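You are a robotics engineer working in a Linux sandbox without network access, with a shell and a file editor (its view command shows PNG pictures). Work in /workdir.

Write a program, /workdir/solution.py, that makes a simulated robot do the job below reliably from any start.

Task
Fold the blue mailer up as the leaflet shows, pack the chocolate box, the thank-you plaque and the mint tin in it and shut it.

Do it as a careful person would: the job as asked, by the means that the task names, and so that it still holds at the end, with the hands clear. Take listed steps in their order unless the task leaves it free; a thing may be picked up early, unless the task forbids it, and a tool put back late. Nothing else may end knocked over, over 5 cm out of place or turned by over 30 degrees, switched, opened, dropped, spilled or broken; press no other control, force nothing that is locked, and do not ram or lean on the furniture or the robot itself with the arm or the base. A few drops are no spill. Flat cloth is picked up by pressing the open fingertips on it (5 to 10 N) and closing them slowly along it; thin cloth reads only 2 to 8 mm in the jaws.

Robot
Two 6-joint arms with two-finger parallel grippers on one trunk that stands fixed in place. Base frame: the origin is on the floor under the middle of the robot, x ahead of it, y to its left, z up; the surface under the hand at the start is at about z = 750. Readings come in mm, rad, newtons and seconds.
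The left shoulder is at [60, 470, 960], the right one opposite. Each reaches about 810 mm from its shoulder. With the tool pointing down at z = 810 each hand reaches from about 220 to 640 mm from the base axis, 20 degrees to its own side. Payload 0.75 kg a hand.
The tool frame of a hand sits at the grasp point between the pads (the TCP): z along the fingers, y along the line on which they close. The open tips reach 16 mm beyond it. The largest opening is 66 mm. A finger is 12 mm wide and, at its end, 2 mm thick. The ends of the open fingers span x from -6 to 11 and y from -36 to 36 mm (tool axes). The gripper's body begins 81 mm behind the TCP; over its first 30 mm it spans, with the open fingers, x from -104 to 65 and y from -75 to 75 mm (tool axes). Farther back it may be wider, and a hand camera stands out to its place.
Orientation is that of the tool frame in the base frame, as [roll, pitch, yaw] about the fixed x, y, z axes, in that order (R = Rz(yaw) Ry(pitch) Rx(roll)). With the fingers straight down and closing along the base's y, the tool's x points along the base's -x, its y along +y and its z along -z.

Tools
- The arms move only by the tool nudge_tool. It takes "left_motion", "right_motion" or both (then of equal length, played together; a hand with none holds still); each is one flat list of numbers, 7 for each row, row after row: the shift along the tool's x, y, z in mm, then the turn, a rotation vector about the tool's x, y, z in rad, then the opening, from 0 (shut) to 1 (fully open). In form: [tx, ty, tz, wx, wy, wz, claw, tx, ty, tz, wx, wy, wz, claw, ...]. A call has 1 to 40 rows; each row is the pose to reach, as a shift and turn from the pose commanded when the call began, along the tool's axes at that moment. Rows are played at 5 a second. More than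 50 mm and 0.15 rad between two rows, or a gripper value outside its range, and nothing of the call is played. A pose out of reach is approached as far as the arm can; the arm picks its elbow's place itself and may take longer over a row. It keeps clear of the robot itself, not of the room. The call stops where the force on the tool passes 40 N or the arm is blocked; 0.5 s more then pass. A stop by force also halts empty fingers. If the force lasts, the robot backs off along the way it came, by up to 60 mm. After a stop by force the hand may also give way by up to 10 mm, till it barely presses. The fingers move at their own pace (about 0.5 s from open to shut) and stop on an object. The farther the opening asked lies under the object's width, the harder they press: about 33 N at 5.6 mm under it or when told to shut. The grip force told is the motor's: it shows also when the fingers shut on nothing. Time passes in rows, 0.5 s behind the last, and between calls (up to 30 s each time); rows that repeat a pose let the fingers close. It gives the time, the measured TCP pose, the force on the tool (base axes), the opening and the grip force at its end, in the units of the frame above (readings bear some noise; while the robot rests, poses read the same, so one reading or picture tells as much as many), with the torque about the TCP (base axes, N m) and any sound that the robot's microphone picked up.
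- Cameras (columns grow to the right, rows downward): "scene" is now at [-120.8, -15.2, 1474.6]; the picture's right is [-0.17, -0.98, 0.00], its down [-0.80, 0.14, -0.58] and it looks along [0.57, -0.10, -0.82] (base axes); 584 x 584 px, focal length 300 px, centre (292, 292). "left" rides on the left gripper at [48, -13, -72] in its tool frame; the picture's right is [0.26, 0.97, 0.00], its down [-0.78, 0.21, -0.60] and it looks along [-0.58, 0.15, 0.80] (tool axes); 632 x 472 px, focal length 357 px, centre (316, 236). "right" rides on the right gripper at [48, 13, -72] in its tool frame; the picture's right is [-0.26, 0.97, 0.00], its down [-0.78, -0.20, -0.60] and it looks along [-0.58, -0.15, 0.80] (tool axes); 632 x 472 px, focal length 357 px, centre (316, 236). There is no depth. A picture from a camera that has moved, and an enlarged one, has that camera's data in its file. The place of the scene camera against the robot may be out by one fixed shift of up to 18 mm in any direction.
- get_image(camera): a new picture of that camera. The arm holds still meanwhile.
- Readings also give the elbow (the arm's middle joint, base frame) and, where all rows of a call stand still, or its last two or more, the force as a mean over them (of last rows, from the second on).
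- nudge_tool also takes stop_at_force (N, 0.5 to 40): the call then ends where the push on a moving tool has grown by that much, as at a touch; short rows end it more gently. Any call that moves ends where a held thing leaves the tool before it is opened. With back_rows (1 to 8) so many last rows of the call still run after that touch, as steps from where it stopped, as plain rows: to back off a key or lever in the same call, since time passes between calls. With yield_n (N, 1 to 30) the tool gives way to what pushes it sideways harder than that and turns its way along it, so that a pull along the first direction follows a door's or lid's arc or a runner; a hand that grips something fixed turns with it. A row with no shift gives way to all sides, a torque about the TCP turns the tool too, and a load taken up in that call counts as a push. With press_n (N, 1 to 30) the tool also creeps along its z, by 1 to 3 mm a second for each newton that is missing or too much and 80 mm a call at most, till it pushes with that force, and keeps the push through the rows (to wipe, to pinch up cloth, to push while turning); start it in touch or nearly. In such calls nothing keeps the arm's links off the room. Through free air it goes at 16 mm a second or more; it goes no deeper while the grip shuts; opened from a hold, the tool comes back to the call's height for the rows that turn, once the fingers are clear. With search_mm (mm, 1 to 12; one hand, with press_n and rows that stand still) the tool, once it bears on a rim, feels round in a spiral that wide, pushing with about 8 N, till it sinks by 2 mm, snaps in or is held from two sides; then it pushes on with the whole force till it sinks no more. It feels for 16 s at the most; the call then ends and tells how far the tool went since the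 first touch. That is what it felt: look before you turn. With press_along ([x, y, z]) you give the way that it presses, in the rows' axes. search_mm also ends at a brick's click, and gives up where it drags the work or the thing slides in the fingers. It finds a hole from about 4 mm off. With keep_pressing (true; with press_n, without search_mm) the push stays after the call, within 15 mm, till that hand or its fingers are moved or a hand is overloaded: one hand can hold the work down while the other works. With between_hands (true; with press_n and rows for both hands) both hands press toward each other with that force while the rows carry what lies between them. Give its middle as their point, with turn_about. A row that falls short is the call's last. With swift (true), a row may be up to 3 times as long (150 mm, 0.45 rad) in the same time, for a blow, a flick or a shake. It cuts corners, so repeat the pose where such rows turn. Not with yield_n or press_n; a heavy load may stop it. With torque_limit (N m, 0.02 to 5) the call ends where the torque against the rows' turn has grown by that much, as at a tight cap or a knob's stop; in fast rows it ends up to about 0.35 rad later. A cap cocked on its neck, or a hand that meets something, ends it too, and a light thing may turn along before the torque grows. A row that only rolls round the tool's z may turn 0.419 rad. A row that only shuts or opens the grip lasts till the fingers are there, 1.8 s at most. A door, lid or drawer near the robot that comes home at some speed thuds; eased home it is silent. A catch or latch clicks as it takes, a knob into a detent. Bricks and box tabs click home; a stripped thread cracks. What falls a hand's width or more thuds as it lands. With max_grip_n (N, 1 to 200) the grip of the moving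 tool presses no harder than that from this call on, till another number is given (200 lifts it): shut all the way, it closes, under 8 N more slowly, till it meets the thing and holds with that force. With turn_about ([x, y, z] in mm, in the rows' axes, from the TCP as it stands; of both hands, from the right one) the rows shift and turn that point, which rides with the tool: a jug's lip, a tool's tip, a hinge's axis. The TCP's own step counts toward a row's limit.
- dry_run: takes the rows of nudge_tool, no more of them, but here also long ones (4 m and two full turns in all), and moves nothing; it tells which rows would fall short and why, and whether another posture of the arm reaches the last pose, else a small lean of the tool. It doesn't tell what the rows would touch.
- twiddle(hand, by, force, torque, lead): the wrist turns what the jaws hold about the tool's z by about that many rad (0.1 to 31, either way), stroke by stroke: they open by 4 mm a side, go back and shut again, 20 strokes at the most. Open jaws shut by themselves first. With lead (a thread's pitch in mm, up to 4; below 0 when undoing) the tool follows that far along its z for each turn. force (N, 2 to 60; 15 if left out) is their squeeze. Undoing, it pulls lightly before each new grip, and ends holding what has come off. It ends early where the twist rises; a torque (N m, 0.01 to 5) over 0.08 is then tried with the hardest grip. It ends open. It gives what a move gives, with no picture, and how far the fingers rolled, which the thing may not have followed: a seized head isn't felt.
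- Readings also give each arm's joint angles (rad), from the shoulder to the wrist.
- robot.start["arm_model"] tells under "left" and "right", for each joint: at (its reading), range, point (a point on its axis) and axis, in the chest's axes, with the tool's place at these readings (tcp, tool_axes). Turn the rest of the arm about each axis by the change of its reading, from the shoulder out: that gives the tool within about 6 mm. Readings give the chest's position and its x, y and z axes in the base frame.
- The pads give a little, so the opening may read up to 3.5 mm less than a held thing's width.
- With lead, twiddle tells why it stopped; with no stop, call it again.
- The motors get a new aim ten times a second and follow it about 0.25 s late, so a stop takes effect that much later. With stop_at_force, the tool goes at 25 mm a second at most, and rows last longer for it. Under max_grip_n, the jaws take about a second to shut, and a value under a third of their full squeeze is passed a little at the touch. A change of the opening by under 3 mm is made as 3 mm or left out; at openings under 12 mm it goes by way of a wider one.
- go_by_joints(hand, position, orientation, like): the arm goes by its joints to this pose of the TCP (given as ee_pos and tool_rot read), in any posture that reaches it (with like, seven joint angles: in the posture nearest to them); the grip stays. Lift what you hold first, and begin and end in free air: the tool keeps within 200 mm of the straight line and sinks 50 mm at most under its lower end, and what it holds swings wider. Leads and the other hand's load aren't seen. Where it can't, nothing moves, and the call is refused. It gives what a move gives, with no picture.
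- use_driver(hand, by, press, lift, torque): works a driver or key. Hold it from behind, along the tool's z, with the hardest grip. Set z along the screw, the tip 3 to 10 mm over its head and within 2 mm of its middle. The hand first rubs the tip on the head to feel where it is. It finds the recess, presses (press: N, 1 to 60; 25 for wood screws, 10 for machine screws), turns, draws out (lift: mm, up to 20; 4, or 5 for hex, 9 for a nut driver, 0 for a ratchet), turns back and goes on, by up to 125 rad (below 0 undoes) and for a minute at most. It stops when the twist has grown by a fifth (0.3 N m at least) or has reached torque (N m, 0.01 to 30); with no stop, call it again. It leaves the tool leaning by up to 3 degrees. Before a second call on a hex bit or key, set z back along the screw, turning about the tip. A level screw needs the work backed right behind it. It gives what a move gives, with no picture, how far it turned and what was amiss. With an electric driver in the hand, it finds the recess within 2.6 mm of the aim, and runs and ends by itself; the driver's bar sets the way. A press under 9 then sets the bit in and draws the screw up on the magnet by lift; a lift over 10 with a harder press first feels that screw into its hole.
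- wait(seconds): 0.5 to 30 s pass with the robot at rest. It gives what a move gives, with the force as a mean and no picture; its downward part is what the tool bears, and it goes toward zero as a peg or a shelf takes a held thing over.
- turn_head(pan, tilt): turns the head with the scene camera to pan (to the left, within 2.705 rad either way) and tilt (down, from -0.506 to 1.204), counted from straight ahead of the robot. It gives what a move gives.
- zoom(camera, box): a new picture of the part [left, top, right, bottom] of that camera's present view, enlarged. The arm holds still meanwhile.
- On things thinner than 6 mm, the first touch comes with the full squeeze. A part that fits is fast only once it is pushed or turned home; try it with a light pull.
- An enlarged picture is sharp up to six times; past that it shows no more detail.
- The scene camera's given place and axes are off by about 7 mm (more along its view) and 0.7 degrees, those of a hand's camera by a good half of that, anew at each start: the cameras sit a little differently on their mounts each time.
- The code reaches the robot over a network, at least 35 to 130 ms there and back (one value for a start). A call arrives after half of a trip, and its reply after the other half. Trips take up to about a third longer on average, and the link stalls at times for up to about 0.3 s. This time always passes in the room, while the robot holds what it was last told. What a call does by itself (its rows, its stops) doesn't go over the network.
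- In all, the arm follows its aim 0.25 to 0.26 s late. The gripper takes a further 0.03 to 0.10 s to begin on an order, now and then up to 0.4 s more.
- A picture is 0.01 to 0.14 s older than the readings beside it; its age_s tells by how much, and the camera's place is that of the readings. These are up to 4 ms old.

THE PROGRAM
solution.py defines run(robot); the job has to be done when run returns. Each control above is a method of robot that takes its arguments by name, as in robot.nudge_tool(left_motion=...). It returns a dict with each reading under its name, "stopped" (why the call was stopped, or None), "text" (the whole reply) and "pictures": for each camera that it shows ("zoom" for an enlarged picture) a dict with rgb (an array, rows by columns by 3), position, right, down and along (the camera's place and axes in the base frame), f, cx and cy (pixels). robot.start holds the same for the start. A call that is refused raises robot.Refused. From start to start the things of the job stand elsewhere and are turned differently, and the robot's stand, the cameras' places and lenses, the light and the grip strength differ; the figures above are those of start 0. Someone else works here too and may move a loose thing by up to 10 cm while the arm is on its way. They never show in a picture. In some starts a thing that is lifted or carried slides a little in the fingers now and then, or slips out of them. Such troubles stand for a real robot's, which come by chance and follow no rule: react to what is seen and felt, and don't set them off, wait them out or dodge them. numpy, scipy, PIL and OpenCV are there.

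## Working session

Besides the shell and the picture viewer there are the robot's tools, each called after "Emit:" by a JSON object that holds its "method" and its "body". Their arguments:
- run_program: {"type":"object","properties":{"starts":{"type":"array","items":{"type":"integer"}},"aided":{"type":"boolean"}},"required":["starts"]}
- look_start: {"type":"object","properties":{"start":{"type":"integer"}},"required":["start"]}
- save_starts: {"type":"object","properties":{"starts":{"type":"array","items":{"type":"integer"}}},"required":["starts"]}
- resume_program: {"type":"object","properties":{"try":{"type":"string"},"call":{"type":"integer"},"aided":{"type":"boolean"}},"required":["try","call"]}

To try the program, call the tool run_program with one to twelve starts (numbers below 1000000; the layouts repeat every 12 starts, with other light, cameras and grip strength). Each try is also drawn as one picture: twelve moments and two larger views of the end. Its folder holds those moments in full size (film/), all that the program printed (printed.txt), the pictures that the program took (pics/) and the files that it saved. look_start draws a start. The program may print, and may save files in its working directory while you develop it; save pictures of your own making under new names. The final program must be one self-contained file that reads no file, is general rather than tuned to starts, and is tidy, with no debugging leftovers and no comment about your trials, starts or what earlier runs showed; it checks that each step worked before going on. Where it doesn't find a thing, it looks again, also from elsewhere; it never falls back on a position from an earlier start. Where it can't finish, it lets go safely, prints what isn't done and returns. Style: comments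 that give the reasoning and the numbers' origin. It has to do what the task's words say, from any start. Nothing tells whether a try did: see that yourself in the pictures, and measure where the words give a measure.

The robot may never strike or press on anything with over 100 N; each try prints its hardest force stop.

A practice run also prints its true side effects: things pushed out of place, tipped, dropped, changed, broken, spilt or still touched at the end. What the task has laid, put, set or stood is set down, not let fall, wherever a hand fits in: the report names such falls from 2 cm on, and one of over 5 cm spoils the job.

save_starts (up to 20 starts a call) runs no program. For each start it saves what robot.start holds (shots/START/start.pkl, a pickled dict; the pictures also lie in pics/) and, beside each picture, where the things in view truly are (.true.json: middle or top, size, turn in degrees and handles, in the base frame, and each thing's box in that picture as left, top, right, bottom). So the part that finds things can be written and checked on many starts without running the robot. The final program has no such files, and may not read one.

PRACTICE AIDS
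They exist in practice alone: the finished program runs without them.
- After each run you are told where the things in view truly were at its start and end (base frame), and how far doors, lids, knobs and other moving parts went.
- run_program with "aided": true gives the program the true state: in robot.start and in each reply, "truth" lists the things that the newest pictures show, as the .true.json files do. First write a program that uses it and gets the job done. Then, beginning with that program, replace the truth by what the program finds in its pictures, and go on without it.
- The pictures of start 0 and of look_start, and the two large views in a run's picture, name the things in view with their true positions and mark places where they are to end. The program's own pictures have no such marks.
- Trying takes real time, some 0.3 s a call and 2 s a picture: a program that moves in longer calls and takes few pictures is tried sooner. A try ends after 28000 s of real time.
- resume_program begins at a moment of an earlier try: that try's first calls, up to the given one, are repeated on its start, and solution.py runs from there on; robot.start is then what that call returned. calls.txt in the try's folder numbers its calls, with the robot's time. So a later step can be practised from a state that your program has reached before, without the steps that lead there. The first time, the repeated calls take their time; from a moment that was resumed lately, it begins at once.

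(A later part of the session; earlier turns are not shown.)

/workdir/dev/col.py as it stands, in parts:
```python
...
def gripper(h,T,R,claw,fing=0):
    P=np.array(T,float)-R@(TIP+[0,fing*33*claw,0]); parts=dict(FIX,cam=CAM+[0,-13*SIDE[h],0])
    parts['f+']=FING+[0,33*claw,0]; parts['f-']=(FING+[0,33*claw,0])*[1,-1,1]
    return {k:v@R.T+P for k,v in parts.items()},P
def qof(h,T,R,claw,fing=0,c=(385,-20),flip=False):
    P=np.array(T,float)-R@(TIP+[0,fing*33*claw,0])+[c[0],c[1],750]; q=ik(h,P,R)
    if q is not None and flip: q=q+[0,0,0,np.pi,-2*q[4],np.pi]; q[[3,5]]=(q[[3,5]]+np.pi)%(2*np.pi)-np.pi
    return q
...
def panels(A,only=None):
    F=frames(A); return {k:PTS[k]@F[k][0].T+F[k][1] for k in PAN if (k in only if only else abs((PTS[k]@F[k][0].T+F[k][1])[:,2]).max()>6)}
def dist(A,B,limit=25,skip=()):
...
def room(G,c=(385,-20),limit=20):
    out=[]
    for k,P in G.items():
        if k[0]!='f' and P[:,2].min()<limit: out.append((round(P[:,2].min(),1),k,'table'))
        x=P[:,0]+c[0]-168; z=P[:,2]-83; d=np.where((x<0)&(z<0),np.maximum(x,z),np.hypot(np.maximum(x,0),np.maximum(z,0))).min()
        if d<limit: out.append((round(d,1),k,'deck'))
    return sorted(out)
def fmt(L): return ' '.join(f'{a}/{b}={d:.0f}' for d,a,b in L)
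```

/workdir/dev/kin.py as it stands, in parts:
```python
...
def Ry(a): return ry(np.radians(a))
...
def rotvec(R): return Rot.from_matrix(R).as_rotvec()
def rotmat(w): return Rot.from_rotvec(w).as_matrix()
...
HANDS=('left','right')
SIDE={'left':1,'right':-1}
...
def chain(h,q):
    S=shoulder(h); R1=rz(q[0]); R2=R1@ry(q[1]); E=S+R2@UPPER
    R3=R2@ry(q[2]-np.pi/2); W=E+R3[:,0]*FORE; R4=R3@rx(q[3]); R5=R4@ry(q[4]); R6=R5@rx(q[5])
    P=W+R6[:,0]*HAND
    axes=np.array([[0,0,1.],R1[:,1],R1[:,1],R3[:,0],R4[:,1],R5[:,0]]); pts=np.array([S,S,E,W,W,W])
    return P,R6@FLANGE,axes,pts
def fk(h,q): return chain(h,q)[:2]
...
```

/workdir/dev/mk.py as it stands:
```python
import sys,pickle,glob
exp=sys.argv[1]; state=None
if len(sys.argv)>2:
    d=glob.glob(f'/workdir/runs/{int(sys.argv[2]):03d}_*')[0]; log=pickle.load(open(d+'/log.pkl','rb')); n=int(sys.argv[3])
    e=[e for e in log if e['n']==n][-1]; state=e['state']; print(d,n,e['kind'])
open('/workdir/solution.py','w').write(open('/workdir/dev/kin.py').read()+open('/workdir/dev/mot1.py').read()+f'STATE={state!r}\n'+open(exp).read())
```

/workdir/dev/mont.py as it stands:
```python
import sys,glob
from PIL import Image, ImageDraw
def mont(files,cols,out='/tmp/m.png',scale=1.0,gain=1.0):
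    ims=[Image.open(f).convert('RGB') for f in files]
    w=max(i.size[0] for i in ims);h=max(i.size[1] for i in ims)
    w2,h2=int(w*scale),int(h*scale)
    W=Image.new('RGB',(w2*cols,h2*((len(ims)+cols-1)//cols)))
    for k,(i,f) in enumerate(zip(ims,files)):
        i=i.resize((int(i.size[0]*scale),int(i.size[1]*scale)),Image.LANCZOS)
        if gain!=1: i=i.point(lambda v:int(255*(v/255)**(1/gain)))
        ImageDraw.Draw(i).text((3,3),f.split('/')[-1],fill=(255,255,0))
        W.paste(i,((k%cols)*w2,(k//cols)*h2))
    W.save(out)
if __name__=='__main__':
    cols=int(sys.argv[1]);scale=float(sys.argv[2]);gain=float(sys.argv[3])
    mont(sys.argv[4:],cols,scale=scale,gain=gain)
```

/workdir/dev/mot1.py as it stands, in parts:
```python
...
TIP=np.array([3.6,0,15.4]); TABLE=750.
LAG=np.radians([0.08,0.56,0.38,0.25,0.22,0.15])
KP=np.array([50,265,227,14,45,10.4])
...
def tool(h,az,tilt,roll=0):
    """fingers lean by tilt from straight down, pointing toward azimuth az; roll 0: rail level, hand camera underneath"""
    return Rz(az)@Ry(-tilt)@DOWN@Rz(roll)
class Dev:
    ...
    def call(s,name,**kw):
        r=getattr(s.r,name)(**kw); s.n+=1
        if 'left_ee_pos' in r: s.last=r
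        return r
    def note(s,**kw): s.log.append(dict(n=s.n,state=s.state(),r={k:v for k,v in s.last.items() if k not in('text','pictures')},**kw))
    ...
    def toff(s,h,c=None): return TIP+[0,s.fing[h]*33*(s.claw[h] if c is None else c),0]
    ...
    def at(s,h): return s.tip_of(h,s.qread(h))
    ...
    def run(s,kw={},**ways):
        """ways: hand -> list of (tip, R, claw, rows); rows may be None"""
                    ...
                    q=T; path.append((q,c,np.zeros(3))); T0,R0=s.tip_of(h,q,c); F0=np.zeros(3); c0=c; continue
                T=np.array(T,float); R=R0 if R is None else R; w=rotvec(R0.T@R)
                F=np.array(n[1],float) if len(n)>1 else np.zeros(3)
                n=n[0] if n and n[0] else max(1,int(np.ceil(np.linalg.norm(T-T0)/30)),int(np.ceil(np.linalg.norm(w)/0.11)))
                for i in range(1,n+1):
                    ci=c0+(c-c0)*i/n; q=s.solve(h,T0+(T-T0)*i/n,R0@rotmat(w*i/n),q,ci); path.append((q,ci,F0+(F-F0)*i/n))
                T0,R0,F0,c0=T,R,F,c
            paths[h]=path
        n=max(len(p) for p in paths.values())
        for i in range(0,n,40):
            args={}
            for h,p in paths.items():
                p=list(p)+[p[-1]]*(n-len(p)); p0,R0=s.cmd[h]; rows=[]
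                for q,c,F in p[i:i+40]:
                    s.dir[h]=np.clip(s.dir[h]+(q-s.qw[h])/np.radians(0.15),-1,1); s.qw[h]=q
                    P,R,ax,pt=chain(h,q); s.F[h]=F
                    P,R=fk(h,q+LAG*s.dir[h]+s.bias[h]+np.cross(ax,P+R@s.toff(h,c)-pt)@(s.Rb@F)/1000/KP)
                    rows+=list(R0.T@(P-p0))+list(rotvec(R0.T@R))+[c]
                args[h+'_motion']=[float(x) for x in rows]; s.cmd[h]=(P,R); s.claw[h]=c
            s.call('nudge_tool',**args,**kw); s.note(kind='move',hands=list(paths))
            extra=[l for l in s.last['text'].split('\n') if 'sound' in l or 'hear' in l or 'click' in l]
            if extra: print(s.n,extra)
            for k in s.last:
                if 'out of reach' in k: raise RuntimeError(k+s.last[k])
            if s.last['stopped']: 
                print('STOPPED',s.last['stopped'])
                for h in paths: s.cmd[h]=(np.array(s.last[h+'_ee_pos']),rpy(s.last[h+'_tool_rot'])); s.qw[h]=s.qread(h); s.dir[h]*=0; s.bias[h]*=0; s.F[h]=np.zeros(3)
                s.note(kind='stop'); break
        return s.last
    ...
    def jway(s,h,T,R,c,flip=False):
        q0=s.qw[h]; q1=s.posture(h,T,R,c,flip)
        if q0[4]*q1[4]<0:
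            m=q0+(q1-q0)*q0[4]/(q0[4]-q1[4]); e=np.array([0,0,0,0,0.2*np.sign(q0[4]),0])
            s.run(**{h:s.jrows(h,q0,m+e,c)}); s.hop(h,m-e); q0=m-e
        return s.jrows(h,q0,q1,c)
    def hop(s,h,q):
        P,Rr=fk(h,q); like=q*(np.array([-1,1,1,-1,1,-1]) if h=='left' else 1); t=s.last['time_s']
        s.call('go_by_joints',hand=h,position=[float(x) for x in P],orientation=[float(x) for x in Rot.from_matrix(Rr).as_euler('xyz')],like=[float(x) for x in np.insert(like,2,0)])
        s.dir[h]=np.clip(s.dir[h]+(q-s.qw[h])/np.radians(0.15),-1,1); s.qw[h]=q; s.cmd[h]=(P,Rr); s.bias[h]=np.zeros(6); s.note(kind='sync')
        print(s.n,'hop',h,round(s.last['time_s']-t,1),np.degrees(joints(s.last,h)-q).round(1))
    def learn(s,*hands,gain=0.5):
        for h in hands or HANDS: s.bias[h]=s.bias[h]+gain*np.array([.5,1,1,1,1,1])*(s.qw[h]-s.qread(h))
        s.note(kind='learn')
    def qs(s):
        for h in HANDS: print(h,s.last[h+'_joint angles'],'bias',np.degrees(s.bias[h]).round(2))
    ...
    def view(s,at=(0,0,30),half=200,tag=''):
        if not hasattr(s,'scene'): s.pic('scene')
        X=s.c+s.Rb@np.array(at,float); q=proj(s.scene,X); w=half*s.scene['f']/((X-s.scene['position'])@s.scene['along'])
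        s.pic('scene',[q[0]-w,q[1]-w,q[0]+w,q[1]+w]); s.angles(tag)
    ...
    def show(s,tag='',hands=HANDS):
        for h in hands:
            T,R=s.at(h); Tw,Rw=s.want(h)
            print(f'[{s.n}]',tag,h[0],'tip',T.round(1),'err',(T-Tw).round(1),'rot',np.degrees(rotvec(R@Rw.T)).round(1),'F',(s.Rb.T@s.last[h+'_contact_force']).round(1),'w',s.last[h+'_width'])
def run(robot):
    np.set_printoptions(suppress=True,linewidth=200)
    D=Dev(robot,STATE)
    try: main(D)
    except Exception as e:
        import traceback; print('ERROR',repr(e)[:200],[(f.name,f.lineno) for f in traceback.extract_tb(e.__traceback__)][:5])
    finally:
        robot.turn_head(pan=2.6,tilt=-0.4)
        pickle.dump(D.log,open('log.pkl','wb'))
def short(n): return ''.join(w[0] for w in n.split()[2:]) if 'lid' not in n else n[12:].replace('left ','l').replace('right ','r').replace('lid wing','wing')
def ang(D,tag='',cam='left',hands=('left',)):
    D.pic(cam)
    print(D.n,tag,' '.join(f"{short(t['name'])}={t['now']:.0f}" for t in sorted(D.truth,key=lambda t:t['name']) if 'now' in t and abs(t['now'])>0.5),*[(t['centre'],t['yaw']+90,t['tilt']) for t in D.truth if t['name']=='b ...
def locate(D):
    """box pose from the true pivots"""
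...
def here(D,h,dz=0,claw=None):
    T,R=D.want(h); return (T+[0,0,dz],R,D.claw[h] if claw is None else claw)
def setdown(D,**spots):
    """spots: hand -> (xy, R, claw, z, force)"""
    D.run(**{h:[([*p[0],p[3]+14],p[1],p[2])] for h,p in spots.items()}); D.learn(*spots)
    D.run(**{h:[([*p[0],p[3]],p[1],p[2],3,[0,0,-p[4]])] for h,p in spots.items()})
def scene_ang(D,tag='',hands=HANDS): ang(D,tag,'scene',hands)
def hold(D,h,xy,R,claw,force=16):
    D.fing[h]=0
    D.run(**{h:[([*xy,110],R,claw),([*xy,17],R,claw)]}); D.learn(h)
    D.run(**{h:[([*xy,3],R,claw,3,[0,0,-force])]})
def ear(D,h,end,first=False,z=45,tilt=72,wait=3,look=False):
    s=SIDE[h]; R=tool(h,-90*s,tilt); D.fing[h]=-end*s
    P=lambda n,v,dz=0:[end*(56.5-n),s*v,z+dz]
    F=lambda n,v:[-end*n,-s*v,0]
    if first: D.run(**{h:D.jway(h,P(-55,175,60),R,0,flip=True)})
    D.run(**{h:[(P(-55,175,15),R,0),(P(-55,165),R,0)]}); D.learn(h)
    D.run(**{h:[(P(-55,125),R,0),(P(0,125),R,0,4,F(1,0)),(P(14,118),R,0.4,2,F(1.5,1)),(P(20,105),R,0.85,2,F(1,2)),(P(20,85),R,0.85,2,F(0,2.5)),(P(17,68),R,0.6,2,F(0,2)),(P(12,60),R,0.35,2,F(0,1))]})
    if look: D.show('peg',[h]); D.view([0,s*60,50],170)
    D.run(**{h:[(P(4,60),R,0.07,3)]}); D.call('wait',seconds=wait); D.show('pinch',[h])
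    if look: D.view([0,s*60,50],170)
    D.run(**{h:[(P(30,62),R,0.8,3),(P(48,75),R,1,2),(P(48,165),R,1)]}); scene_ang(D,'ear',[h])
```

```bash
cd /workdir; python3 - <<'E'
s=open('dev/mot1.py').read()
s=s.replace("LAG=np.radians([0.08,0.56,0.38,0.25,0.22,0.15])","LAG=np.radians([0.1,0.7,0.5,0.25,0.2,0.15]); SAG=np.radians([0,0.7,0.25,0,0.15,0])")
s=s.replace("q+LAG*s.dir[h]+s.bias[h]","q-SAG+LAG*s.dir[h]+s.bias[h]")
s=s[:s.index("def ear(D")]+'''def follow(D,h):
    """the box goes with the holding fingertips"""
    T,R=D.at(h); T0,R0=D.held; d=(T-T0)*[1,1,0]; a=rotvec(R@R0.T)[2]
    print(D.n,'follow',d.round(1),round(np.degrees(a),1))
def ear(D,h,end,first=False,z=32,tilt=62,wait=3,look=False):
    s=SIDE[h]; R=tool(h,-90*s,tilt); D.fing[h]=-end*s
    P=lambda n,v,dz=0:[end*(56.5-n),s*v,z+dz]
    F=lambda n,v:[-end*n,-s*v,0]
    if first: D.run(**{h:D.jway(h,P(-55,175,60),R,0,flip=True)})
    D.run(**{h:[(P(-55,175,15),R,0),(P(-55,165),R,0)]}); D.learn(h)
    D.run(**{h:[(P(-55,132),R,0),(P(0,132),R,0,4,F(1,0)),(P(16,126),R,0.3,2,F(1,0.5))]})
    if look: D.show('peg',[h]); scene_ang(D,'',[])
    D.run(**{h:[(P(24,112),R,0.7,2,F(0.5,1.5)),(P(26,95),R,0.85,2,F(0,2)),(P(24,80),R,0.85,2,F(0,2)),(P(20,66),R,0.6,2,F(0,2)),(P(14,58),R,0.4,2,F(0,1))]})
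    if look: D.show('peg',[h]); D.view([0,s*60,50],170)
    D.run(**{h:[(P(3,58),R,0.07,3)]}); D.call('wait',seconds=wait); D.show('pinch',[h])
    if look: D.view([0,s*60,50],170)
    D.run(**{h:[(P(30,62),R,0.8,3),(P(48,75),R,1,2),(P(48,165),R,1)]}); scene_ang(D,'ear',[h])
'''
open('dev/mot1.py','w').write(s)
E
cat > /tmp/e.py <<'E'
def main(D):
    locate(D)
    D.fing={'left':0,'right':0}
    RH=tool('right',0,0,180)
    D.run(left=[([0,190,110],None,0)],right=D.jway('right',[0,-120,130],RH,1))
    for h in HANDS: D.hop(h,D.qw[h])
    hold(D,'right',(-34,-10),RH,1); D.show('hold',['right']); scene_ang(D)
    ear(D,'left',-1,True,look=True); D.show('hold',['right'])
    D.run(right=[here(D,'right',15)]); locate(D); RH=tool('right',0,8,180)
    D.run(right=[([42,-10,18],RH,1)]); D.run(right=[([42,-10,3],RH,1,3,[0,0,-16])]); scene_ang(D)
    ear(D,'left',1,look=True); D.show('hold',['right'])
    D.view([0,0,50],230); locate(D)
E
python3 dev/mk.py /tmp/e.py 22 67
```

```text
/workdir/runs/022_start2 67 pic
```

Emit:
{"method": "resume_program", "body": {"try": "022_start2", "call": 67, "aided": true}}

```text
start 2: the program ran to its end; ended at 135 s after 22 calls; force stops 0; side effects: gift box is still touched; gift box front is still touched; picture: runs/026_start2/film.png
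truly, at the start (base frame, mm): blue mailer middle [346.0, -65.0, 751.0], turned -74.0 degrees; chocolate box middle [434.0, 375.0, 758.0], turned -63.0 degrees; blue mailer inside top [350.0, -64.0, 753.0], turned -74.0 degrees; thank-you plaque middle [287.0, -351.0, 758.0], turned -83.0 degrees; mint tin middle [449.0, -361.0, 758.0], turned -79.0 degrees; blue mailer left outer wall middle [309.0, 66.0, 751.0], turned to -0.0 degrees (shut 90.0, open 0.0); blue mailer left back ear middle [402.0, 76.0, 751.0], turned to 0.0 degrees (shut 90.0, open 0.0); blue mailer right inner wall middle [405.0, -274.0, 751.0], turned to 0.0 degrees (shut 90.0, open 0.0); blue mailer left wall top middle [297.0, 105.0, 751.0], turned to 0.0 degrees (shut 90.0, open 0.0); blue mailer back wall middle [436.0, -39.0, 751.0], turned to -0.0 degrees (shut 90.0, open 0.0); blue mailer right wall top middle [394.0, -235.0, 751.0], turned to 0.0 degrees (shut 90.0, open 0.0); blue mailer left inner wall middle [286.0, 144.0, 751.0], turned to 0.0 degrees (shut 90.0, open 0.0); blue mailer left front ear middle [224.0, 25.0, 751.0], turned to -0.0 degrees (shut 90.0, open 0.0); blue mailer left lid wing middle [493.0, 96.0, 751.0], turned to 0.0 degrees (shut 90.0, open 0.0); blue mailer front wall middle [256.0, -91.0, 751.0], turned to -0.0 degrees (shut 90.0, open 0.0); blue mailer right outer wall middle [383.0, -196.0, 751.0], turned to -0.0 degrees (shut 90.0, open 0.0)
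truly, at the end (base frame, mm): blue mailer middle [384.0, -21.0, 751.0], turned -90.0 degrees; blue mailer inside top [388.0, -21.0, 753.0], turned -90.0 degrees; blue mailer front wall middle [320.0, -21.0, 788.0], turned to 78.3 degrees (shut 90.0, open 0.0); blue mailer left wall top middle [383.0, 156.0, 752.0], turned to 0.2 degrees (shut 90.0, open 0.0); blue mailer left outer wall middle [384.0, 115.0, 752.0], turned to 0.2 degrees (shut 90.0, open 0.0); blue mailer left inner wall middle [383.0, 196.0, 752.0], turned to -0.1 degrees (shut 90.0, open 0.0); blue mailer left front ear middle [344.0, 70.0, 792.0], turned to 99.4 degrees (shut 90.0, open 0.0); blue mailer right front ear middle [311.0, -139.0, 785.0], turned to -23.0 degrees (shut 90.0, open 0.0); blue mailer back wall middle [459.0, -20.0, 784.0], turned to 60.7 degrees (shut 90.0, open 0.0); blue mailer right outer wall middle [385.0, -157.0, 752.0], turned to 0.0 degrees (shut 90.0, open 0.0); blue mailer left back ear middle [460.0, 100.0, 782.0], turned to -5.2 degrees (shut 90.0, open 0.0); blue mailer right back ear middle [459.0, -141.0, 783.0], turned to -1.1 degrees (shut 90.0, open 0.0); blue mailer lid middle [519.0, -20.0, 852.0], turned to -20.5 degrees (shut 90.0, open 0.0); blue mailer left lid wing middle [519.0, 95.0, 851.0], turned to -1.4 degrees (shut 90.0, open 0.0); blue mailer right lid wing middle [514.0, -133.0, 859.0], turned to 19.4 degrees (shut 90.0, open 0.0); mailer leaflet middle [657.0, 387.0, 883.0], turned -82.0 degrees
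truly, parts that move: blue mailer left outer wall turns from 90 (shut) to 0 (open) degrees: -0 at the start, -0 to 0.3 on the way, 0.2 at the end; blue mailer left back ear turns from 90 (shut) to 0 (open) degrees: 0 at the start, -5.3 to 0 on the way, -5.2 at the end; blue mailer right inner wall turns from 90 (shut) to 0 (open) degrees: 0 at the start, 0 to 0 on the way, 0 at the end; blue mailer left wall top turns from 90 (shut) to 0 (open) degrees: 0 at the start, 0 to 0.3 on the way, 0.2 at the end; blue mailer back wall turns from 90 (shut) to 0 (open) degrees: -0 at the start, -0 to 60.7 on the way, 60.7 at the end; blue mailer right wall top turns from 90 (shut) to 0 (open) degrees: 0 at the start, 0 to 0.2 on the way, 0.2 at the end; blue mailer left inner wall turns from 90 (shut) to 0 (open) degrees: 0 at the start, -0.1 to 0 on the way, -0.1 at the end; blue mailer left front ear turns from 90 (shut) to 0 (open) degrees: -0 at the start, -23.1 to 172 on the way, 99.4 at the end
68 box [381.6 -22. ] 1.0 bw=60 fw=81 lbe=-5 lfe=-23 lwing=-2 lid=-21 rfe=-23
70 hop left 0.9 [-0.1  0.2  0.8 -0.3 -0.4  0.3]
71 hop right 0.8 [ 0.   0.3 -0.  -0.  -0.  -0. ]
[73] hold r tip [-36.5 -13.1   3.3] err [-2.5 -3.1  0.3] rot [-0.8 -0.2  0.8] F [-3.  -3.9 31.3] w 64.5
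74  bw=60 fw=78 lbe=-5 lfe=-23 lwing=-2 rbe=-1 rfe=-23 ([382.0, -21.0, 751.0], 1.0, 0) [ -3.6 192.3 104.4] [-36.5 -13.1   3.3]
76 hop left 1.3 [-0.   0.3  0.3 -1.4  0.7  1.4]
[79] peg l tip [-39.3 125.8  29.6] err [ 1.2 -0.2 -2.4] rot [0.1 0.3 0.2] F [-5.9  3.7  4.9] w 19.8
80  bw=60 fw=78 lbe=-5 lfe=47 rbe=-1 rfe=-23 ([383.0, -20.0, 751.0], 1.0, 0)
[81] peg l tip [-41.1  58.1  30. ] err [ 1.4  0.1 -2. ] rot [0.2 0.  0.1] F [-4.9  7.7  4.9] w 26.7
[82]  box [383.0, -20.0, 751.0] 1.0 tilt 0 bw=60 fw=78 lbe=-5 lfe=155 liw=-0 low=0 lwt=0 rbe=-1 rfe=-23 row=0 rwt=0
[84] pinch l tip [-54.9  55.3  29.5] err [-1.4 -2.7 -2.5] rot [ 0.1 -2.4 -1.5] F [-3.6  1.1  3.2] w 10.2
[85]  box [384.0, -21.0, 751.0] 0.0 tilt 0 bw=61 fw=79 lbe=-5 lfe=172 liw=-0 low=0 lwt=0 rbe=-1 rfe=-23 row=0 rwt=0
87 ear bw=61 fw=78 lbe=-5 lfe=100 rbe=-1 rfe=-23 ([384.0, -21.0, 751.0], 0.0, 0) [ -9.3 163.7  29.3]
[87] hold r tip [-34.7 -13.    3.4] err [-0.7 -3.   0.4] rot [-0.7 -0.3  0.2] F [-4.6 -5.3 26.4] w 65.4
ERROR Refused('row 1 steps farther than a row can; nothing moved') [('run', 181), ('main', 243), ('run', 122), ('call', 76), ('call', 67)]
```

```bash
cd /workdir; python3 - <<'E'
s=open('dev/mot1.py').read()
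s=s.replace("        robot.turn_head(pan=2.6,tilt=-0.4)\n","")
old=s[s.index("        n=max(len(p) for p in paths.values())"):s.index("            extra=[l for")]
new='''        n=max(len(p) for p in paths.values()); aims={}
        for h,p in paths.items():
            aims[h]=[(*s.cmd[h],s.claw[h])]
            for q,c,F in list(p)+[p[-1]]*(n-len(p)):
                s.dir[h]=np.clip(s.dir[h]+(q-s.qw[h])/np.radians(0.15),-1,1); s.qw[h]=q
                P,R,ax,pt=chain(h,q); s.F[h]=F
                aims[h].append((*fk(h,q-SAG+LAG*s.dir[h]+s.bias[h]+np.cross(ax,P+R@s.toff(h,c)-pt)@(s.Rb@F)/1000/KP),c))
        fine={h:[] for h in paths}
        for i in range(n):
            k=max(int(max(np.linalg.norm(a[i+1][0]-a[i][0])/48,np.linalg.norm(rotvec(a[i][1].T@a[i+1][1]))/0.145))+1 for a in aims.values())
            for h,a in aims.items():
                (P0,R0,c0),(P1,R1,c1)=a[i:i+2]
                fine[h]+=[(P0+(P1-P0)*j/k,R0@rotmat(rotvec(R0.T@R1)*j/k),c0+(c1-c0)*j/k) for j in range(1,k+1)]
        for i in range(0,len(fine[h]),40):
            args={}
            for h,p in fine.items():
                p0,R0=s.cmd[h]; rows=[]
                for P,R,c in p[i:i+40]: rows+=list(R0.T@(P-p0))+list(rotvec(R0.T@R))+[min(max(c,0),1)]
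                args[h+'_motion']=[float(x) for x in rows]; s.cmd[h]=(P,R); s.claw[h]=c
            s.call('nudge_tool',**args,**kw); s.note(kind='move',hands=list(paths))
'''
s=s.replace(old,new)
open('dev/mot1.py','w').write(s)
E
cat > /tmp/e.py <<'E'
def main(D):
    D.run(right=[here(D,'right',15)]); locate(D); RH=tool('right',0,8,180)
    D.run(right=[([42,-10,18],RH,1)]); D.run(right=[([42,-10,3],RH,1,3,[0,0,-16])]); scene_ang(D)
    ear(D,'left',1,look=True); D.show('hold',['right'])
    D.view([0,0,50],230); locate(D)
E
python3 dev/mk.py /tmp/e.py 26 87
```

```text
/workdir/runs/026_start2 87 pic
```

Emit:
{"method": "resume_program", "body": {"try": "026_start2", "call": 87, "aided": true}}

```text
start 2: the program ran to its end; ended at 150 s after 17 calls; force stops 0; side effects: gift box is still touched; picture: runs/027_start2/film.png
truly, at the start (base frame, mm): blue mailer middle [346.0, -65.0, 751.0], turned -74.0 degrees; chocolate box middle [434.0, 375.0, 758.0], turned -63.0 degrees; blue mailer inside top [350.0, -64.0, 753.0], turned -74.0 degrees; thank-you plaque middle [287.0, -351.0, 758.0], turned -83.0 degrees; mint tin middle [449.0, -361.0, 758.0], turned -79.0 degrees; blue mailer left outer wall middle [309.0, 66.0, 751.0], turned to -0.0 degrees (shut 90.0, open 0.0); blue mailer left back ear middle [402.0, 76.0, 751.0], turned to 0.0 degrees (shut 90.0, open 0.0); blue mailer right inner wall middle [405.0, -274.0, 751.0], turned to 0.0 degrees (shut 90.0, open 0.0); blue mailer left wall top middle [297.0, 105.0, 751.0], turned to 0.0 degrees (shut 90.0, open 0.0); blue mailer back wall middle [436.0, -39.0, 751.0], turned to -0.0 degrees (shut 90.0, open 0.0); blue mailer right wall top middle [394.0, -235.0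, 751.0], turned to 0.0 degrees (shut 90.0, open 0.0); blue mailer left inner wall middle [286.0, 144.0, 751.0], turned to 0.0 degrees (shut 90.0, open 0.0); blue mailer left front ear middle [224.0, 25.0, 751.0], turned to -0.0 degrees (shut 90.0, open 0.0); blue mailer left lid wing middle [493.0, 96.0, 751.0], turned to 0.0 degrees (shut 90.0, open 0.0); blue mailer front wall middle [256.0, -91.0, 751.0], turned to -0.0 degrees (shut 90.0, open 0.0); blue mailer right outer wall middle [383.0, -196.0, 751.0], turned to -0.0 degrees (shut 90.0, open 0.0)
truly, at the end (base frame, mm): blue mailer middle [387.0, -20.0, 751.0], turned -91.0 degrees; chocolate box middle [434.0, 375.0, 758.0], turned -63.0 degrees; blue mailer inside top [391.0, -21.0, 753.0], turned -91.0 degrees; thank-you plaque middle [287.0, -351.0, 758.0], turned -83.0 degrees; mint tin middle [449.0, -361.0, 758.0], turned -79.0 degrees; blue mailer back wall middle [452.0, -21.0, 788.0], turned to 76.5 degrees (shut 90.0, open 0.0); blue mailer left wall top middle [389.0, 156.0, 752.0], turned to 0.2 degrees (shut 90.0, open 0.0); blue mailer left inner wall middle [390.0, 197.0, 752.0], turned to -0.1 degrees (shut 90.0, open 0.0); blue mailer left outer wall middle [389.0, 116.0, 752.0], turned to 0.1 degrees (shut 90.0, open 0.0); blue mailer left back ear middle [429.0, 70.0, 792.0], turned to 99.5 degrees (shut 90.0, open 0.0); blue mailer front wall middle [323.0, -20.0, 788.0], turned to 78.4 degrees (shut 90.0, open 0.0); blue mailer right back ear middle [451.0, -142.0, 786.0], turned to -1.1 degrees (shut 90.0, open 0.0); blue mailer left front ear middle [349.0, 71.0, 792.0], turned to 99.4 degrees (shut 90.0, open 0.0); blue mailer lid middle [491.0, -22.0, 870.0], turned to -20.0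 degrees (shut 90.0, open 0.0); blue mailer left lid wing middle [492.0, 93.0, 870.0], turned to 1.3 degrees (shut 90.0, open 0.0); blue mailer right outer wall middle [385.0, -156.0, 752.0], turned to 0.1 degrees (shut 90.0, open 0.0)
truly, parts that move: blue mailer left outer wall turns from 90 (shut) to 0 (open) degrees: -0 at the start, -0 to 0.3 on the way, 0.1 at the end; blue mailer left back ear turns from 90 (shut) to 0 (open) degrees: 0 at the start, -5.3 to 172 on the way, 99.5 at the end; blue mailer right inner wall turns from 90 (shut) to 0 (open) degrees: 0 at the start, 0 to 0 on the way, 0 at the end; blue mailer left wall top turns from 90 (shut) to 0 (open) degrees: 0 at the start, 0 to 0.3 on the way, 0.2 at the end; blue mailer back wall turns from 90 (shut) to 0 (open) degrees: -0 at the start, -0 to 82.2 on the way, 76.5 at the end; blue mailer right wall top turns from 90 (shut) to 0 (open) degrees: 0 at the start, 0 to 0.2 on the way, 0.2 at the end; blue mailer left inner wall turns from 90 (shut) to 0 (open) degrees: 0 at the start, -0.1 to 0 on the way, -0.1 at the end; blue mailer left front ear turns from 90 (shut) to 0 (open) degrees: -0 at the start, -23.1 to 172 on the way, 99.4 at the end
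89 box [384.4 -20.6] 0.5 bw=61 fw=78 lbe=-5 lfe=99 rbe=-1 rfe=-23
92  bw=61 fw=78 lbe=-5 lfe=99 lid=-20 rbe=-1 rfe=-23 ([384.0, -21.0, 751.0], 0.0, 0) [-15.2 162.5  29.9] [ 42.5 -12.7   3.5]
[94] peg l tip [ 40.8 128.7  29.1] err [ 0.3  2.7 -2.9] rot [ 0.3 -0.1  0. ] F [ 6.3 -0.5 -4.4] w 19.5
95  bw=79 fw=78 lbe=39 lfe=99 lwing=-1 lid=-21 rbe=-1 ([384.0, -21.0, 751.0], 0.0, 0)
[96] peg l tip [49.9 67.7 25.8] err [ 7.4  9.7 -6.2] rot [0.5 1.4 1.7] F [-8.7 12.4  2.2] w 26.4
[97]  box [385.0, -20.0, 751.0] 0.0 tilt 0 bw=72 fw=78 lbe=154 lfe=99 liw=-0 lwing=5 low=0 lwt=0 lid=-20 rbe=-1 row=0
[99] pinch l tip [58.  65.1 25.6] err [ 4.5  7.1 -6.4] rot [0.4 1.8 1.5] F [-6.6  7.5  3.8] w 7.1
[100]  box [386.0, -21.0, 751.0] 0.0 tilt 0 bw=82 fw=78 lbe=172 lfe=99 lwing=1 low=0 lwt=0 lid=-30 rbe=-1 rfe=-23 row=0
102 ear bw=76 fw=78 lbe=100 lfe=99 lwing=1 lid=-20 rbe=-1 ([387.0, -20.0, 751.0], -1.0, 0) [  9.5 166.4  29.7]
[102] hold r tip [ 44.7 -13.5   3.3] err [ 2.7 -3.5  0.3] rot [-0.1  0.1 -1.3] F [-2.3 -4.2 23.5] w 65.4
[103]  box [387.0, -20.0, 751.0] -1.0 tilt 0 bw=76 fw=78 lbe=100 lfe=99 liw=-0 lwing=1 low=0 lwt=0 lid=-20 rbe=-1 row=0
104 box [386.8 -20.4] -0.6 bw=76 fw=78 lbe=100 lfe=99 lwing=1 lid=-20 rbe=-1
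```

```bash
cd /workdir; cat > /tmp/t.py <<'E'
exec(open('/workdir/dev/col.py').read())
back=panels({'bw':90,'lid':-19,'fw':90},['lid','lwing','tf'])
for roll in (90,-90):
  for lean in (0,):
    for t,T in ((20,(0,258,1)),(20,(0,200,70)),(60,(0,190,40)),(75,(0,100,40)),(60,(0,100,40)),(45,(0,100,40)),(30,(0,100,45)),(15,(0,100,45)),(0,(0,100,40))):
        R=Ry(lean)@tool('left',-90,t,roll); f=-1 if roll>0 else 1
        G,_=gripper('left',T,R,1,f)
        print(roll,lean,t,T,qof('left',T,R,1,f).round(2),qof('left',T,R,1,f,flip=True).round(2)[3:],fmt(dist(G,back,20)),fmt(room(G)))
E
python3 /tmp/t.py
```

```text
90 0 20 (0, 258, 1) [-0.53  0.47  2.01 -0.59  0.56  3.1 ] [ 2.55 -0.56 -0.05]  
90 0 20 (0, 200, 70) [-0.66  0.38  1.84 -0.41  0.74  2.77] [ 2.73 -0.74 -0.37]  
90 0 60 (0, 190, 40) [-0.38  0.53  2.11 -1.63  0.93 -2.16] [ 1.52 -0.93  0.98]  
90 0 75 (0, 100, 40) [-0.54  0.72  1.97 -1.95  1.11 -2.01] [ 1.19 -1.11  1.13]  
90 0 60 (0, 100, 40) [-0.6   0.6   1.93 -1.74  0.81 -2.27] [ 1.41 -0.81  0.87]  
90 0 45 (0, 100, 40) [-0.68  0.55  1.83 -1.29  0.61 -2.77] [ 1.85 -0.61  0.37] cam/lwing=14 
90 0 30 (0, 100, 45) [-0.77  0.56  1.67 -0.65  0.63  2.85] [ 2.49 -0.63 -0.29] cam/lwing=18 
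90 0 15 (0, 100, 45) [-0.85  0.65  1.45 -0.23  0.85  2.43] [ 2.91 -0.85 -0.72] cam/lwing=20 
90 0 0 (0, 100, 40) [-0.92  0.8   1.19  0.    1.16  2.22] [-3.14 -1.16 -0.92] cam/lid=18 cam/lwing=18 
-90 0 20 (0, 258, 1) [-0.52  0.48  1.98 -0.58  0.57 -0.05] [ 2.56 -0.57  3.09]  
-90 0 20 (0, 200, 70) [-0.65  0.4   1.82 -0.41  0.75 -0.37] [ 2.73 -0.75  2.77]  
-90 0 60 (0, 190, 40) [-0.38  0.54  2.09 -1.61  0.94  0.96] [ 1.53 -0.94 -2.18]  
-90 0 75 (0, 100, 40) [-0.53  0.73  1.94 -1.93  1.1   1.12] [ 1.21 -1.1  -2.03]  
-90 0 60 (0, 100, 40) [-0.59  0.62  1.91 -1.71  0.81  0.85] [ 1.43 -0.81 -2.29] bracket/lwing=14 
-90 0 45 (0, 100, 40) [-0.67  0.57  1.81 -1.26  0.62  0.36] [ 1.88 -0.62 -2.79] bracket/lwing=1 
-90 0 30 (0, 100, 45) [-0.76  0.58  1.64 -0.65  0.65 -0.29] [ 2.5  -0.65  2.85] bracket/lwing=1 bracket/lid=19 
-90 0 15 (0, 100, 45) [-0.84  0.66  1.43 -0.23  0.87 -0.71] [ 2.91 -0.87  2.43] bracket/lwing=0 bracket/lid=1 bracket/tf=1 
-90 0 0 (0, 100, 40) [-0.91  0.82  1.15  0.    1.17 -0.91] [-3.14 -1.17  2.23] bracket/lid=0 bracket/lwing=1 bracket/tf=1 
```

```bash
cd /workdir; cat >> dev/mot1.py <<'E'
def side_up(D,h,U=0):
    s=SIDE[h]; D.fing[h]=s; RT=lambda t:tool(h,-90*s,t,-90*s)
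    def arc(piv,a,r,t,Fr=0,Ft=0,n=1,off=0.4):
        a=np.radians(a); e=np.array([0,s*np.cos(a),np.sin(a)]); k=np.array([0,-s*np.sin(a),np.cos(a)])
        return (np.array([U,s*piv,1.4])+r*e-off*k,RT(t),1,n,-Fr*e+Ft*k)
    D.run(**{h:D.jway(h,[U,s*259,70],RT(20),1)})
    setdown(D,**{h:((U,s*259),RT(20),1,0.6,1)}); D.show('down',[h])
    D.run(**{h:[arc(176.7,0,74.8,20,5,-1,4)]}); D.show('poke',[h])
    D.run(**{h:[arc(176.7,a,74.8,20,5,1+a/60) for a in (3,6,9,12,16,20,25,30,35,40,45,50,55,60)]}); ang(D,'up',h,[h])
    D.run(**{h:[arc(176.7,56,92,20,n=2),arc(176.7,12,95,45,n=4),([U,s*255,7],RT(58),1),([U,s*207,6],RT(58),1,3)]}); ang(D,'under',h,[h])
    D.run(**{h:[arc(98.1,a,np.interp(a,[0,98],[109,100]),np.interp(a,[10,90],[58,80]),0,a/70,2 if a<30 else 1,1.4) for a in (10,20,30,40,50,60,70,80,88,95)]}); D.show('raised'); D.view([0,s*80,60],170)
def side_roll(D,h,U=0,look=True):
    s=SIDE[h]; D.fing[h]=s; RT=lambda t:Ry(-np.interp(t,[0,55],[18,0]))@tool(h,-90*s,t,-90*s)
    at=lambda z,t,c,n=2,F=2,v=100:([U,s*v,z],RT(t),c,n,[0,-s*F,0])
    D.run(**{h:[at(75,80,1),at(52,78,1)]+[at(50,t,1) for t in (70,60,50,40,30)]}); D.show('t30',[h]); D.view([0,s*80,60],150)
    D.run(**{h:[at(50,20,1,F=1),at(48,10,0.95,F=1),at(42,0,0.85,F=0),at(35,0,0.68,F=0)]}); D.show('t0',[h]); D.view([0,s*80,60],150)
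    D.run(**{h:[at(33,0,0.35,4,F=0)]}); D.show('',[h]); D.view([0,s*80,60],150)
    D.run(**{h:[at(33,0,0.1,3,F=0)]}); D.call('wait',seconds=1); D.show('shut',[h]); D.view([0,s*80,60],150)
E
cat > /tmp/e.py <<'E'
def main(D):
    D.fing['right']=0
    RH=tool('right',90,12,180)
    D.run(right=[here(D,'right',20),([0,-20,110],None,1),([-30,-130,140],tool('right',0,0,180),1)],left=[([0,220,110],None,1)])
    D.run(right=D.jway('right',[-30,-130,140],RH,1)); D.qs()
    hold(D,'right',(-3,-55),RH,1); scene_ang(D,'hold')
    side_up(D,'left')
    side_roll(D,'left')
    D.run(left=[([0,104,33],None,0.5,2),([0,104,110],None,0.5)]); D.view([0,80,60],150); locate(D)
E
python3 dev/mk.py /tmp/e.py 27 104
```

```text
/workdir/runs/027_start2 104 locate
```

Emit:
{"method": "resume_program", "body": {"try": "027_start2", "call": 104, "aided": true}}

```text
start 2: the program ran to its end; ended at 196 s after 29 calls; force stops 0; side effects: gift box is still touched; gift box left inner is still touched; picture: runs/028_start2/film.png
truly, at the start (base frame, mm): blue mailer middle [346.0, -65.0, 751.0], turned -74.0 degrees; chocolate box middle [434.0, 375.0, 758.0], turned -63.0 degrees; blue mailer inside top [350.0, -64.0, 753.0], turned -74.0 degrees; thank-you plaque middle [287.0, -351.0, 758.0], turned -83.0 degrees; mint tin middle [449.0, -361.0, 758.0], turned -79.0 degrees; blue mailer left outer wall middle [309.0, 66.0, 751.0], turned to -0.0 degrees (shut 90.0, open 0.0); blue mailer left back ear middle [402.0, 76.0, 751.0], turned to 0.0 degrees (shut 90.0, open 0.0); blue mailer right inner wall middle [405.0, -274.0, 751.0], turned to 0.0 degrees (shut 90.0, open 0.0); blue mailer left wall top middle [297.0, 105.0, 751.0], turned to 0.0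 degrees (shut 90.0, open 0.0); blue mailer back wall middle [436.0, -39.0, 751.0], turned to -0.0 degrees (shut 90.0, open 0.0); blue mailer right wall top middle [394.0, -235.0, 751.0], turned to 0.0 degrees (shut 90.0, open 0.0); blue mailer left inner wall middle [286.0, 144.0, 751.0], turned to 0.0 degrees (shut 90.0, open 0.0); blue mailer left front ear middle [224.0, 25.0, 751.0], turned to -0.0 degrees (shut 90.0, open 0.0); blue mailer left lid wing middle [493.0, 96.0, 751.0], turned to 0.0 degrees (shut 90.0, open 0.0); blue mailer front wall middle [256.0, -91.0, 751.0], turned to -0.0 degrees (shut 90.0, open 0.0); blue mailer right outer wall middle [383.0, -196.0, 751.0], turned to -0.0 degrees (shut 90.0, open 0.0)
truly, at the end (base frame, mm): blue mailer middle [387.0, -21.0, 751.0], turned -91.0 degrees; chocolate box middle [434.0, 375.0, 758.0], turned -63.0 degrees; blue mailer inside top [391.0, -21.0, 753.0], turned -91.0 degrees; thank-you plaque middle [287.0, -351.0, 758.0], turned -83.0 degrees; mint tin middle [449.0, -361.0, 758.0], turned -79.0 degrees; blue mailer left inner wall middle [389.0, 75.0, 840.0], turned to 75.7 degrees (shut 90.0, open 0.0); blue mailer left wall top middle [390.0, 109.0, 823.0], turned to 17.7 degrees (shut 90.0, open 0.0); blue mailer right outer wall middle [385.0, -157.0, 752.0], turned to 0.1 degrees (shut 90.0, open 0.0); blue mailer left front ear middle [349.0, 75.0, 793.0], turned to 89.4 degrees (shut 90.0, open 0.0); blue mailer right front ear middle [311.0, -138.0, 784.0], turned to -23.0 degrees (shut 90.0, open 0.0); blue mailer left outer wall middle [389.0, 93.0, 786.0], turned to 65.1 degrees (shut 90.0, open 0.0); blue mailer front wall middle [322.0, -20.0, 788.0], turned to 76.5 degrees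 (shut 90.0, open 0.0); blue mailer left back ear middle [431.0, 73.0, 793.0], turned to 89.1 degrees (shut 90.0, open 0.0); blue mailer right back ear middle [452.0, -143.0, 786.0], turned to -1.1 degrees (shut 90.0, open 0.0); blue mailer back wall middle [454.0, -22.0, 788.0], turned to 74.1 degrees (shut 90.0, open 0.0); blue mailer right wall top middle [384.0, -198.0, 752.0], turned to 0.1 degrees (shut 90.0, open 0.0)
truly, parts that move: blue mailer left outer wall turns from 90 (shut) to 0 (open) degrees: -0 at the start, -0 to 94.2 on the way, 65.1 at the end; blue mailer left back ear turns from 90 (shut) to 0 (open) degrees: 0 at the start, -5.2 to 172 on the way, 89.1 at the end; blue mailer right inner wall turns from 90 (shut) to 0 (open) degrees: 0 at the start, -0.1 to 0 on the way, -0.1 at the end; blue mailer left wall top turns from 90 (shut) to 0 (open) degrees: 0 at the start, -0.8 to 38.6 on the way, 17.7 at the end; blue mailer back wall turns from 90 (shut) to 0 (open) degrees: -0 at the start, -0 to 82.2 on the way, 74.1 at the end; blue mailer right wall top turns from 90 (shut) to 0 (open) degrees: 0 at the start, 0 to 0.2 on the way, 0.1 at the end; blue mailer left inner wall turns from 90 (shut) to 0 (open) degrees: 0 at the start, -0.1 to 125.1 on the way, 75.7 at the end; blue mailer left front ear turns from 90 (shut) to 0 (open) degrees: -0 at the start, -0 to 111.6 on the way, 89.4 at the end
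left [0.202, 0.452, 0.0, 2.04, -1.665, -1.066, 0.707] bias [-0.01 -0.09 -0.07 -0.25  0.04  0.13]
right [0.695, 0.244, 0.0, 1.798, 0.307, 0.972, 2.176] bias [-0.02 -0.04 -0.48  0.04  0.31  0.07]
109 hold bw=76 fw=78 lwing=1 rbe=-1 rfe=-23 rwing=19 ([386.0, -21.0, 751.0], -1.0, 0) [ -1.6 221.  109.5] [ -6.4 -59.5   3.6]
111 hop left 1.2 [-0.   0.3  0.2  0.1  0.1 -0.2]
[114] down l tip [ -1.3 259.1   0.4] err [-1.3  0.1 -0.2] rot [-0.   0.3  0.3] F [-0.9  0.8 12.1] w 65.7
[115] poke l tip [ -0.1 251.7   0.8] err [-0.1  0.2 -0.2] rot [-0.6  0.4  1.3] F [-4.9 12.7  8.8] w 66.0
117 up bw=76 fw=78 lbe=100 lfe=99 liw=57 lwing=1 lwt=11 rfe=-23 ([386.0, -21.0, 751.0], -1.0, 0) [ -0.1 207.4  69.7]
119 under bw=76 fw=78 lbe=100 lfe=99 liw=24 lwt=-1 rbe=-1 rfe=-23 ([386.0, -21.0, 751.0], -1.0, 0) [  1.1 207.9   2.8]
[120] raised l tip [ 1.3 90.6 99.1] err [ 1.3 -0.1 -2.3] rot [0.3 0.  0.4] F [-6.1  4.4  4.7] w 65.4
[120] raised r tip [ -5.8 -59.1   3.7] err [-2.8 -4.1  0.7] rot [-1.3 -0.1  0.9] F [-4.3 -4.6 29.2] w 66.0
[121]  box [387.0, -21.0, 751.0] -1.0 tilt 0 bw=76 fw=78 lbe=100 lfe=99 liw=40 lwing=1 low=86 lwt=7 rbe=-1 rfe=-23 row=0
[122] t30 l tip [-2.2 96.2 50. ] err [-2.2 -3.8 -0. ] rot [-0.9  0.2  0.5] F [-3.6  6.2  2.7] w 66.0
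[123]  box [387.0, -21.0, 751.0] -1.0 tilt 0 bw=75 fw=77 lbe=106 lfe=112 liw=74 low=94 lwt=13 rbe=-1 rfe=-23 row=0 rwt=0
[124] t0 l tip [-2.4 92.3 48.5] err [-2.4 -7.7 13.5] rot [-1.  -0.8 -0.5] F [-7.7  5.  26.7] w 50.5
[125]  box [387.0, -21.0, 751.0] -1.0 tilt 0 bw=74 fw=76 lbe=103 lfe=105 liw=120 low=94 lwt=4 rbe=-1 rfe=-23 row=0 rwt=0
[126]  l tip [ 2.1 94.7 42.6] err [ 2.1 -5.3  9.6] rot [-1.5 -0.8 -0. ] F [ 2.7 -5.8  9. ] w 29.8
[127]  box [387.0, -21.0, 751.0] -1.0 tilt 0 bw=74 fw=76 lbe=90 lfe=90 liw=125 low=90 lwt=24 rbe=-1 rfe=-23 row=0 rwt=0
[129] shut l tip [ 1.9 89.9 42.6] err [  1.9 -10.1   9.6] rot [-2.  -1.  -0.4] F [  7.  -11.4   4.9] w 23.6
[130]  box [387.0, -21.0, 751.0] -1.0 tilt 0 bw=74 fw=76 lbe=89 lfe=90 liw=117 low=90 lwt=39 rbe=-1 rfe=-23 row=0 rwt=0
[132]  box [387.0, -21.0, 751.0] -1.0 tilt 0 bw=74 fw=76 lbe=89 lfe=89 liw=76 low=65 lwt=18 rbe=-1 rfe=-23 row=0 rwt=0
133 box [387.4 -21. ] -1.0 bw=74 fw=76 lbe=89 lfe=89 liw=76 low=65 lwt=18 rbe=-1 rfe=-23
```

```bash
cd /workdir; python3 dev/mont.py 3 0.75 0.6 $(ls runs/028_start2/pics/*_zoom.png | tail -6)
```

```text
(no output)
```

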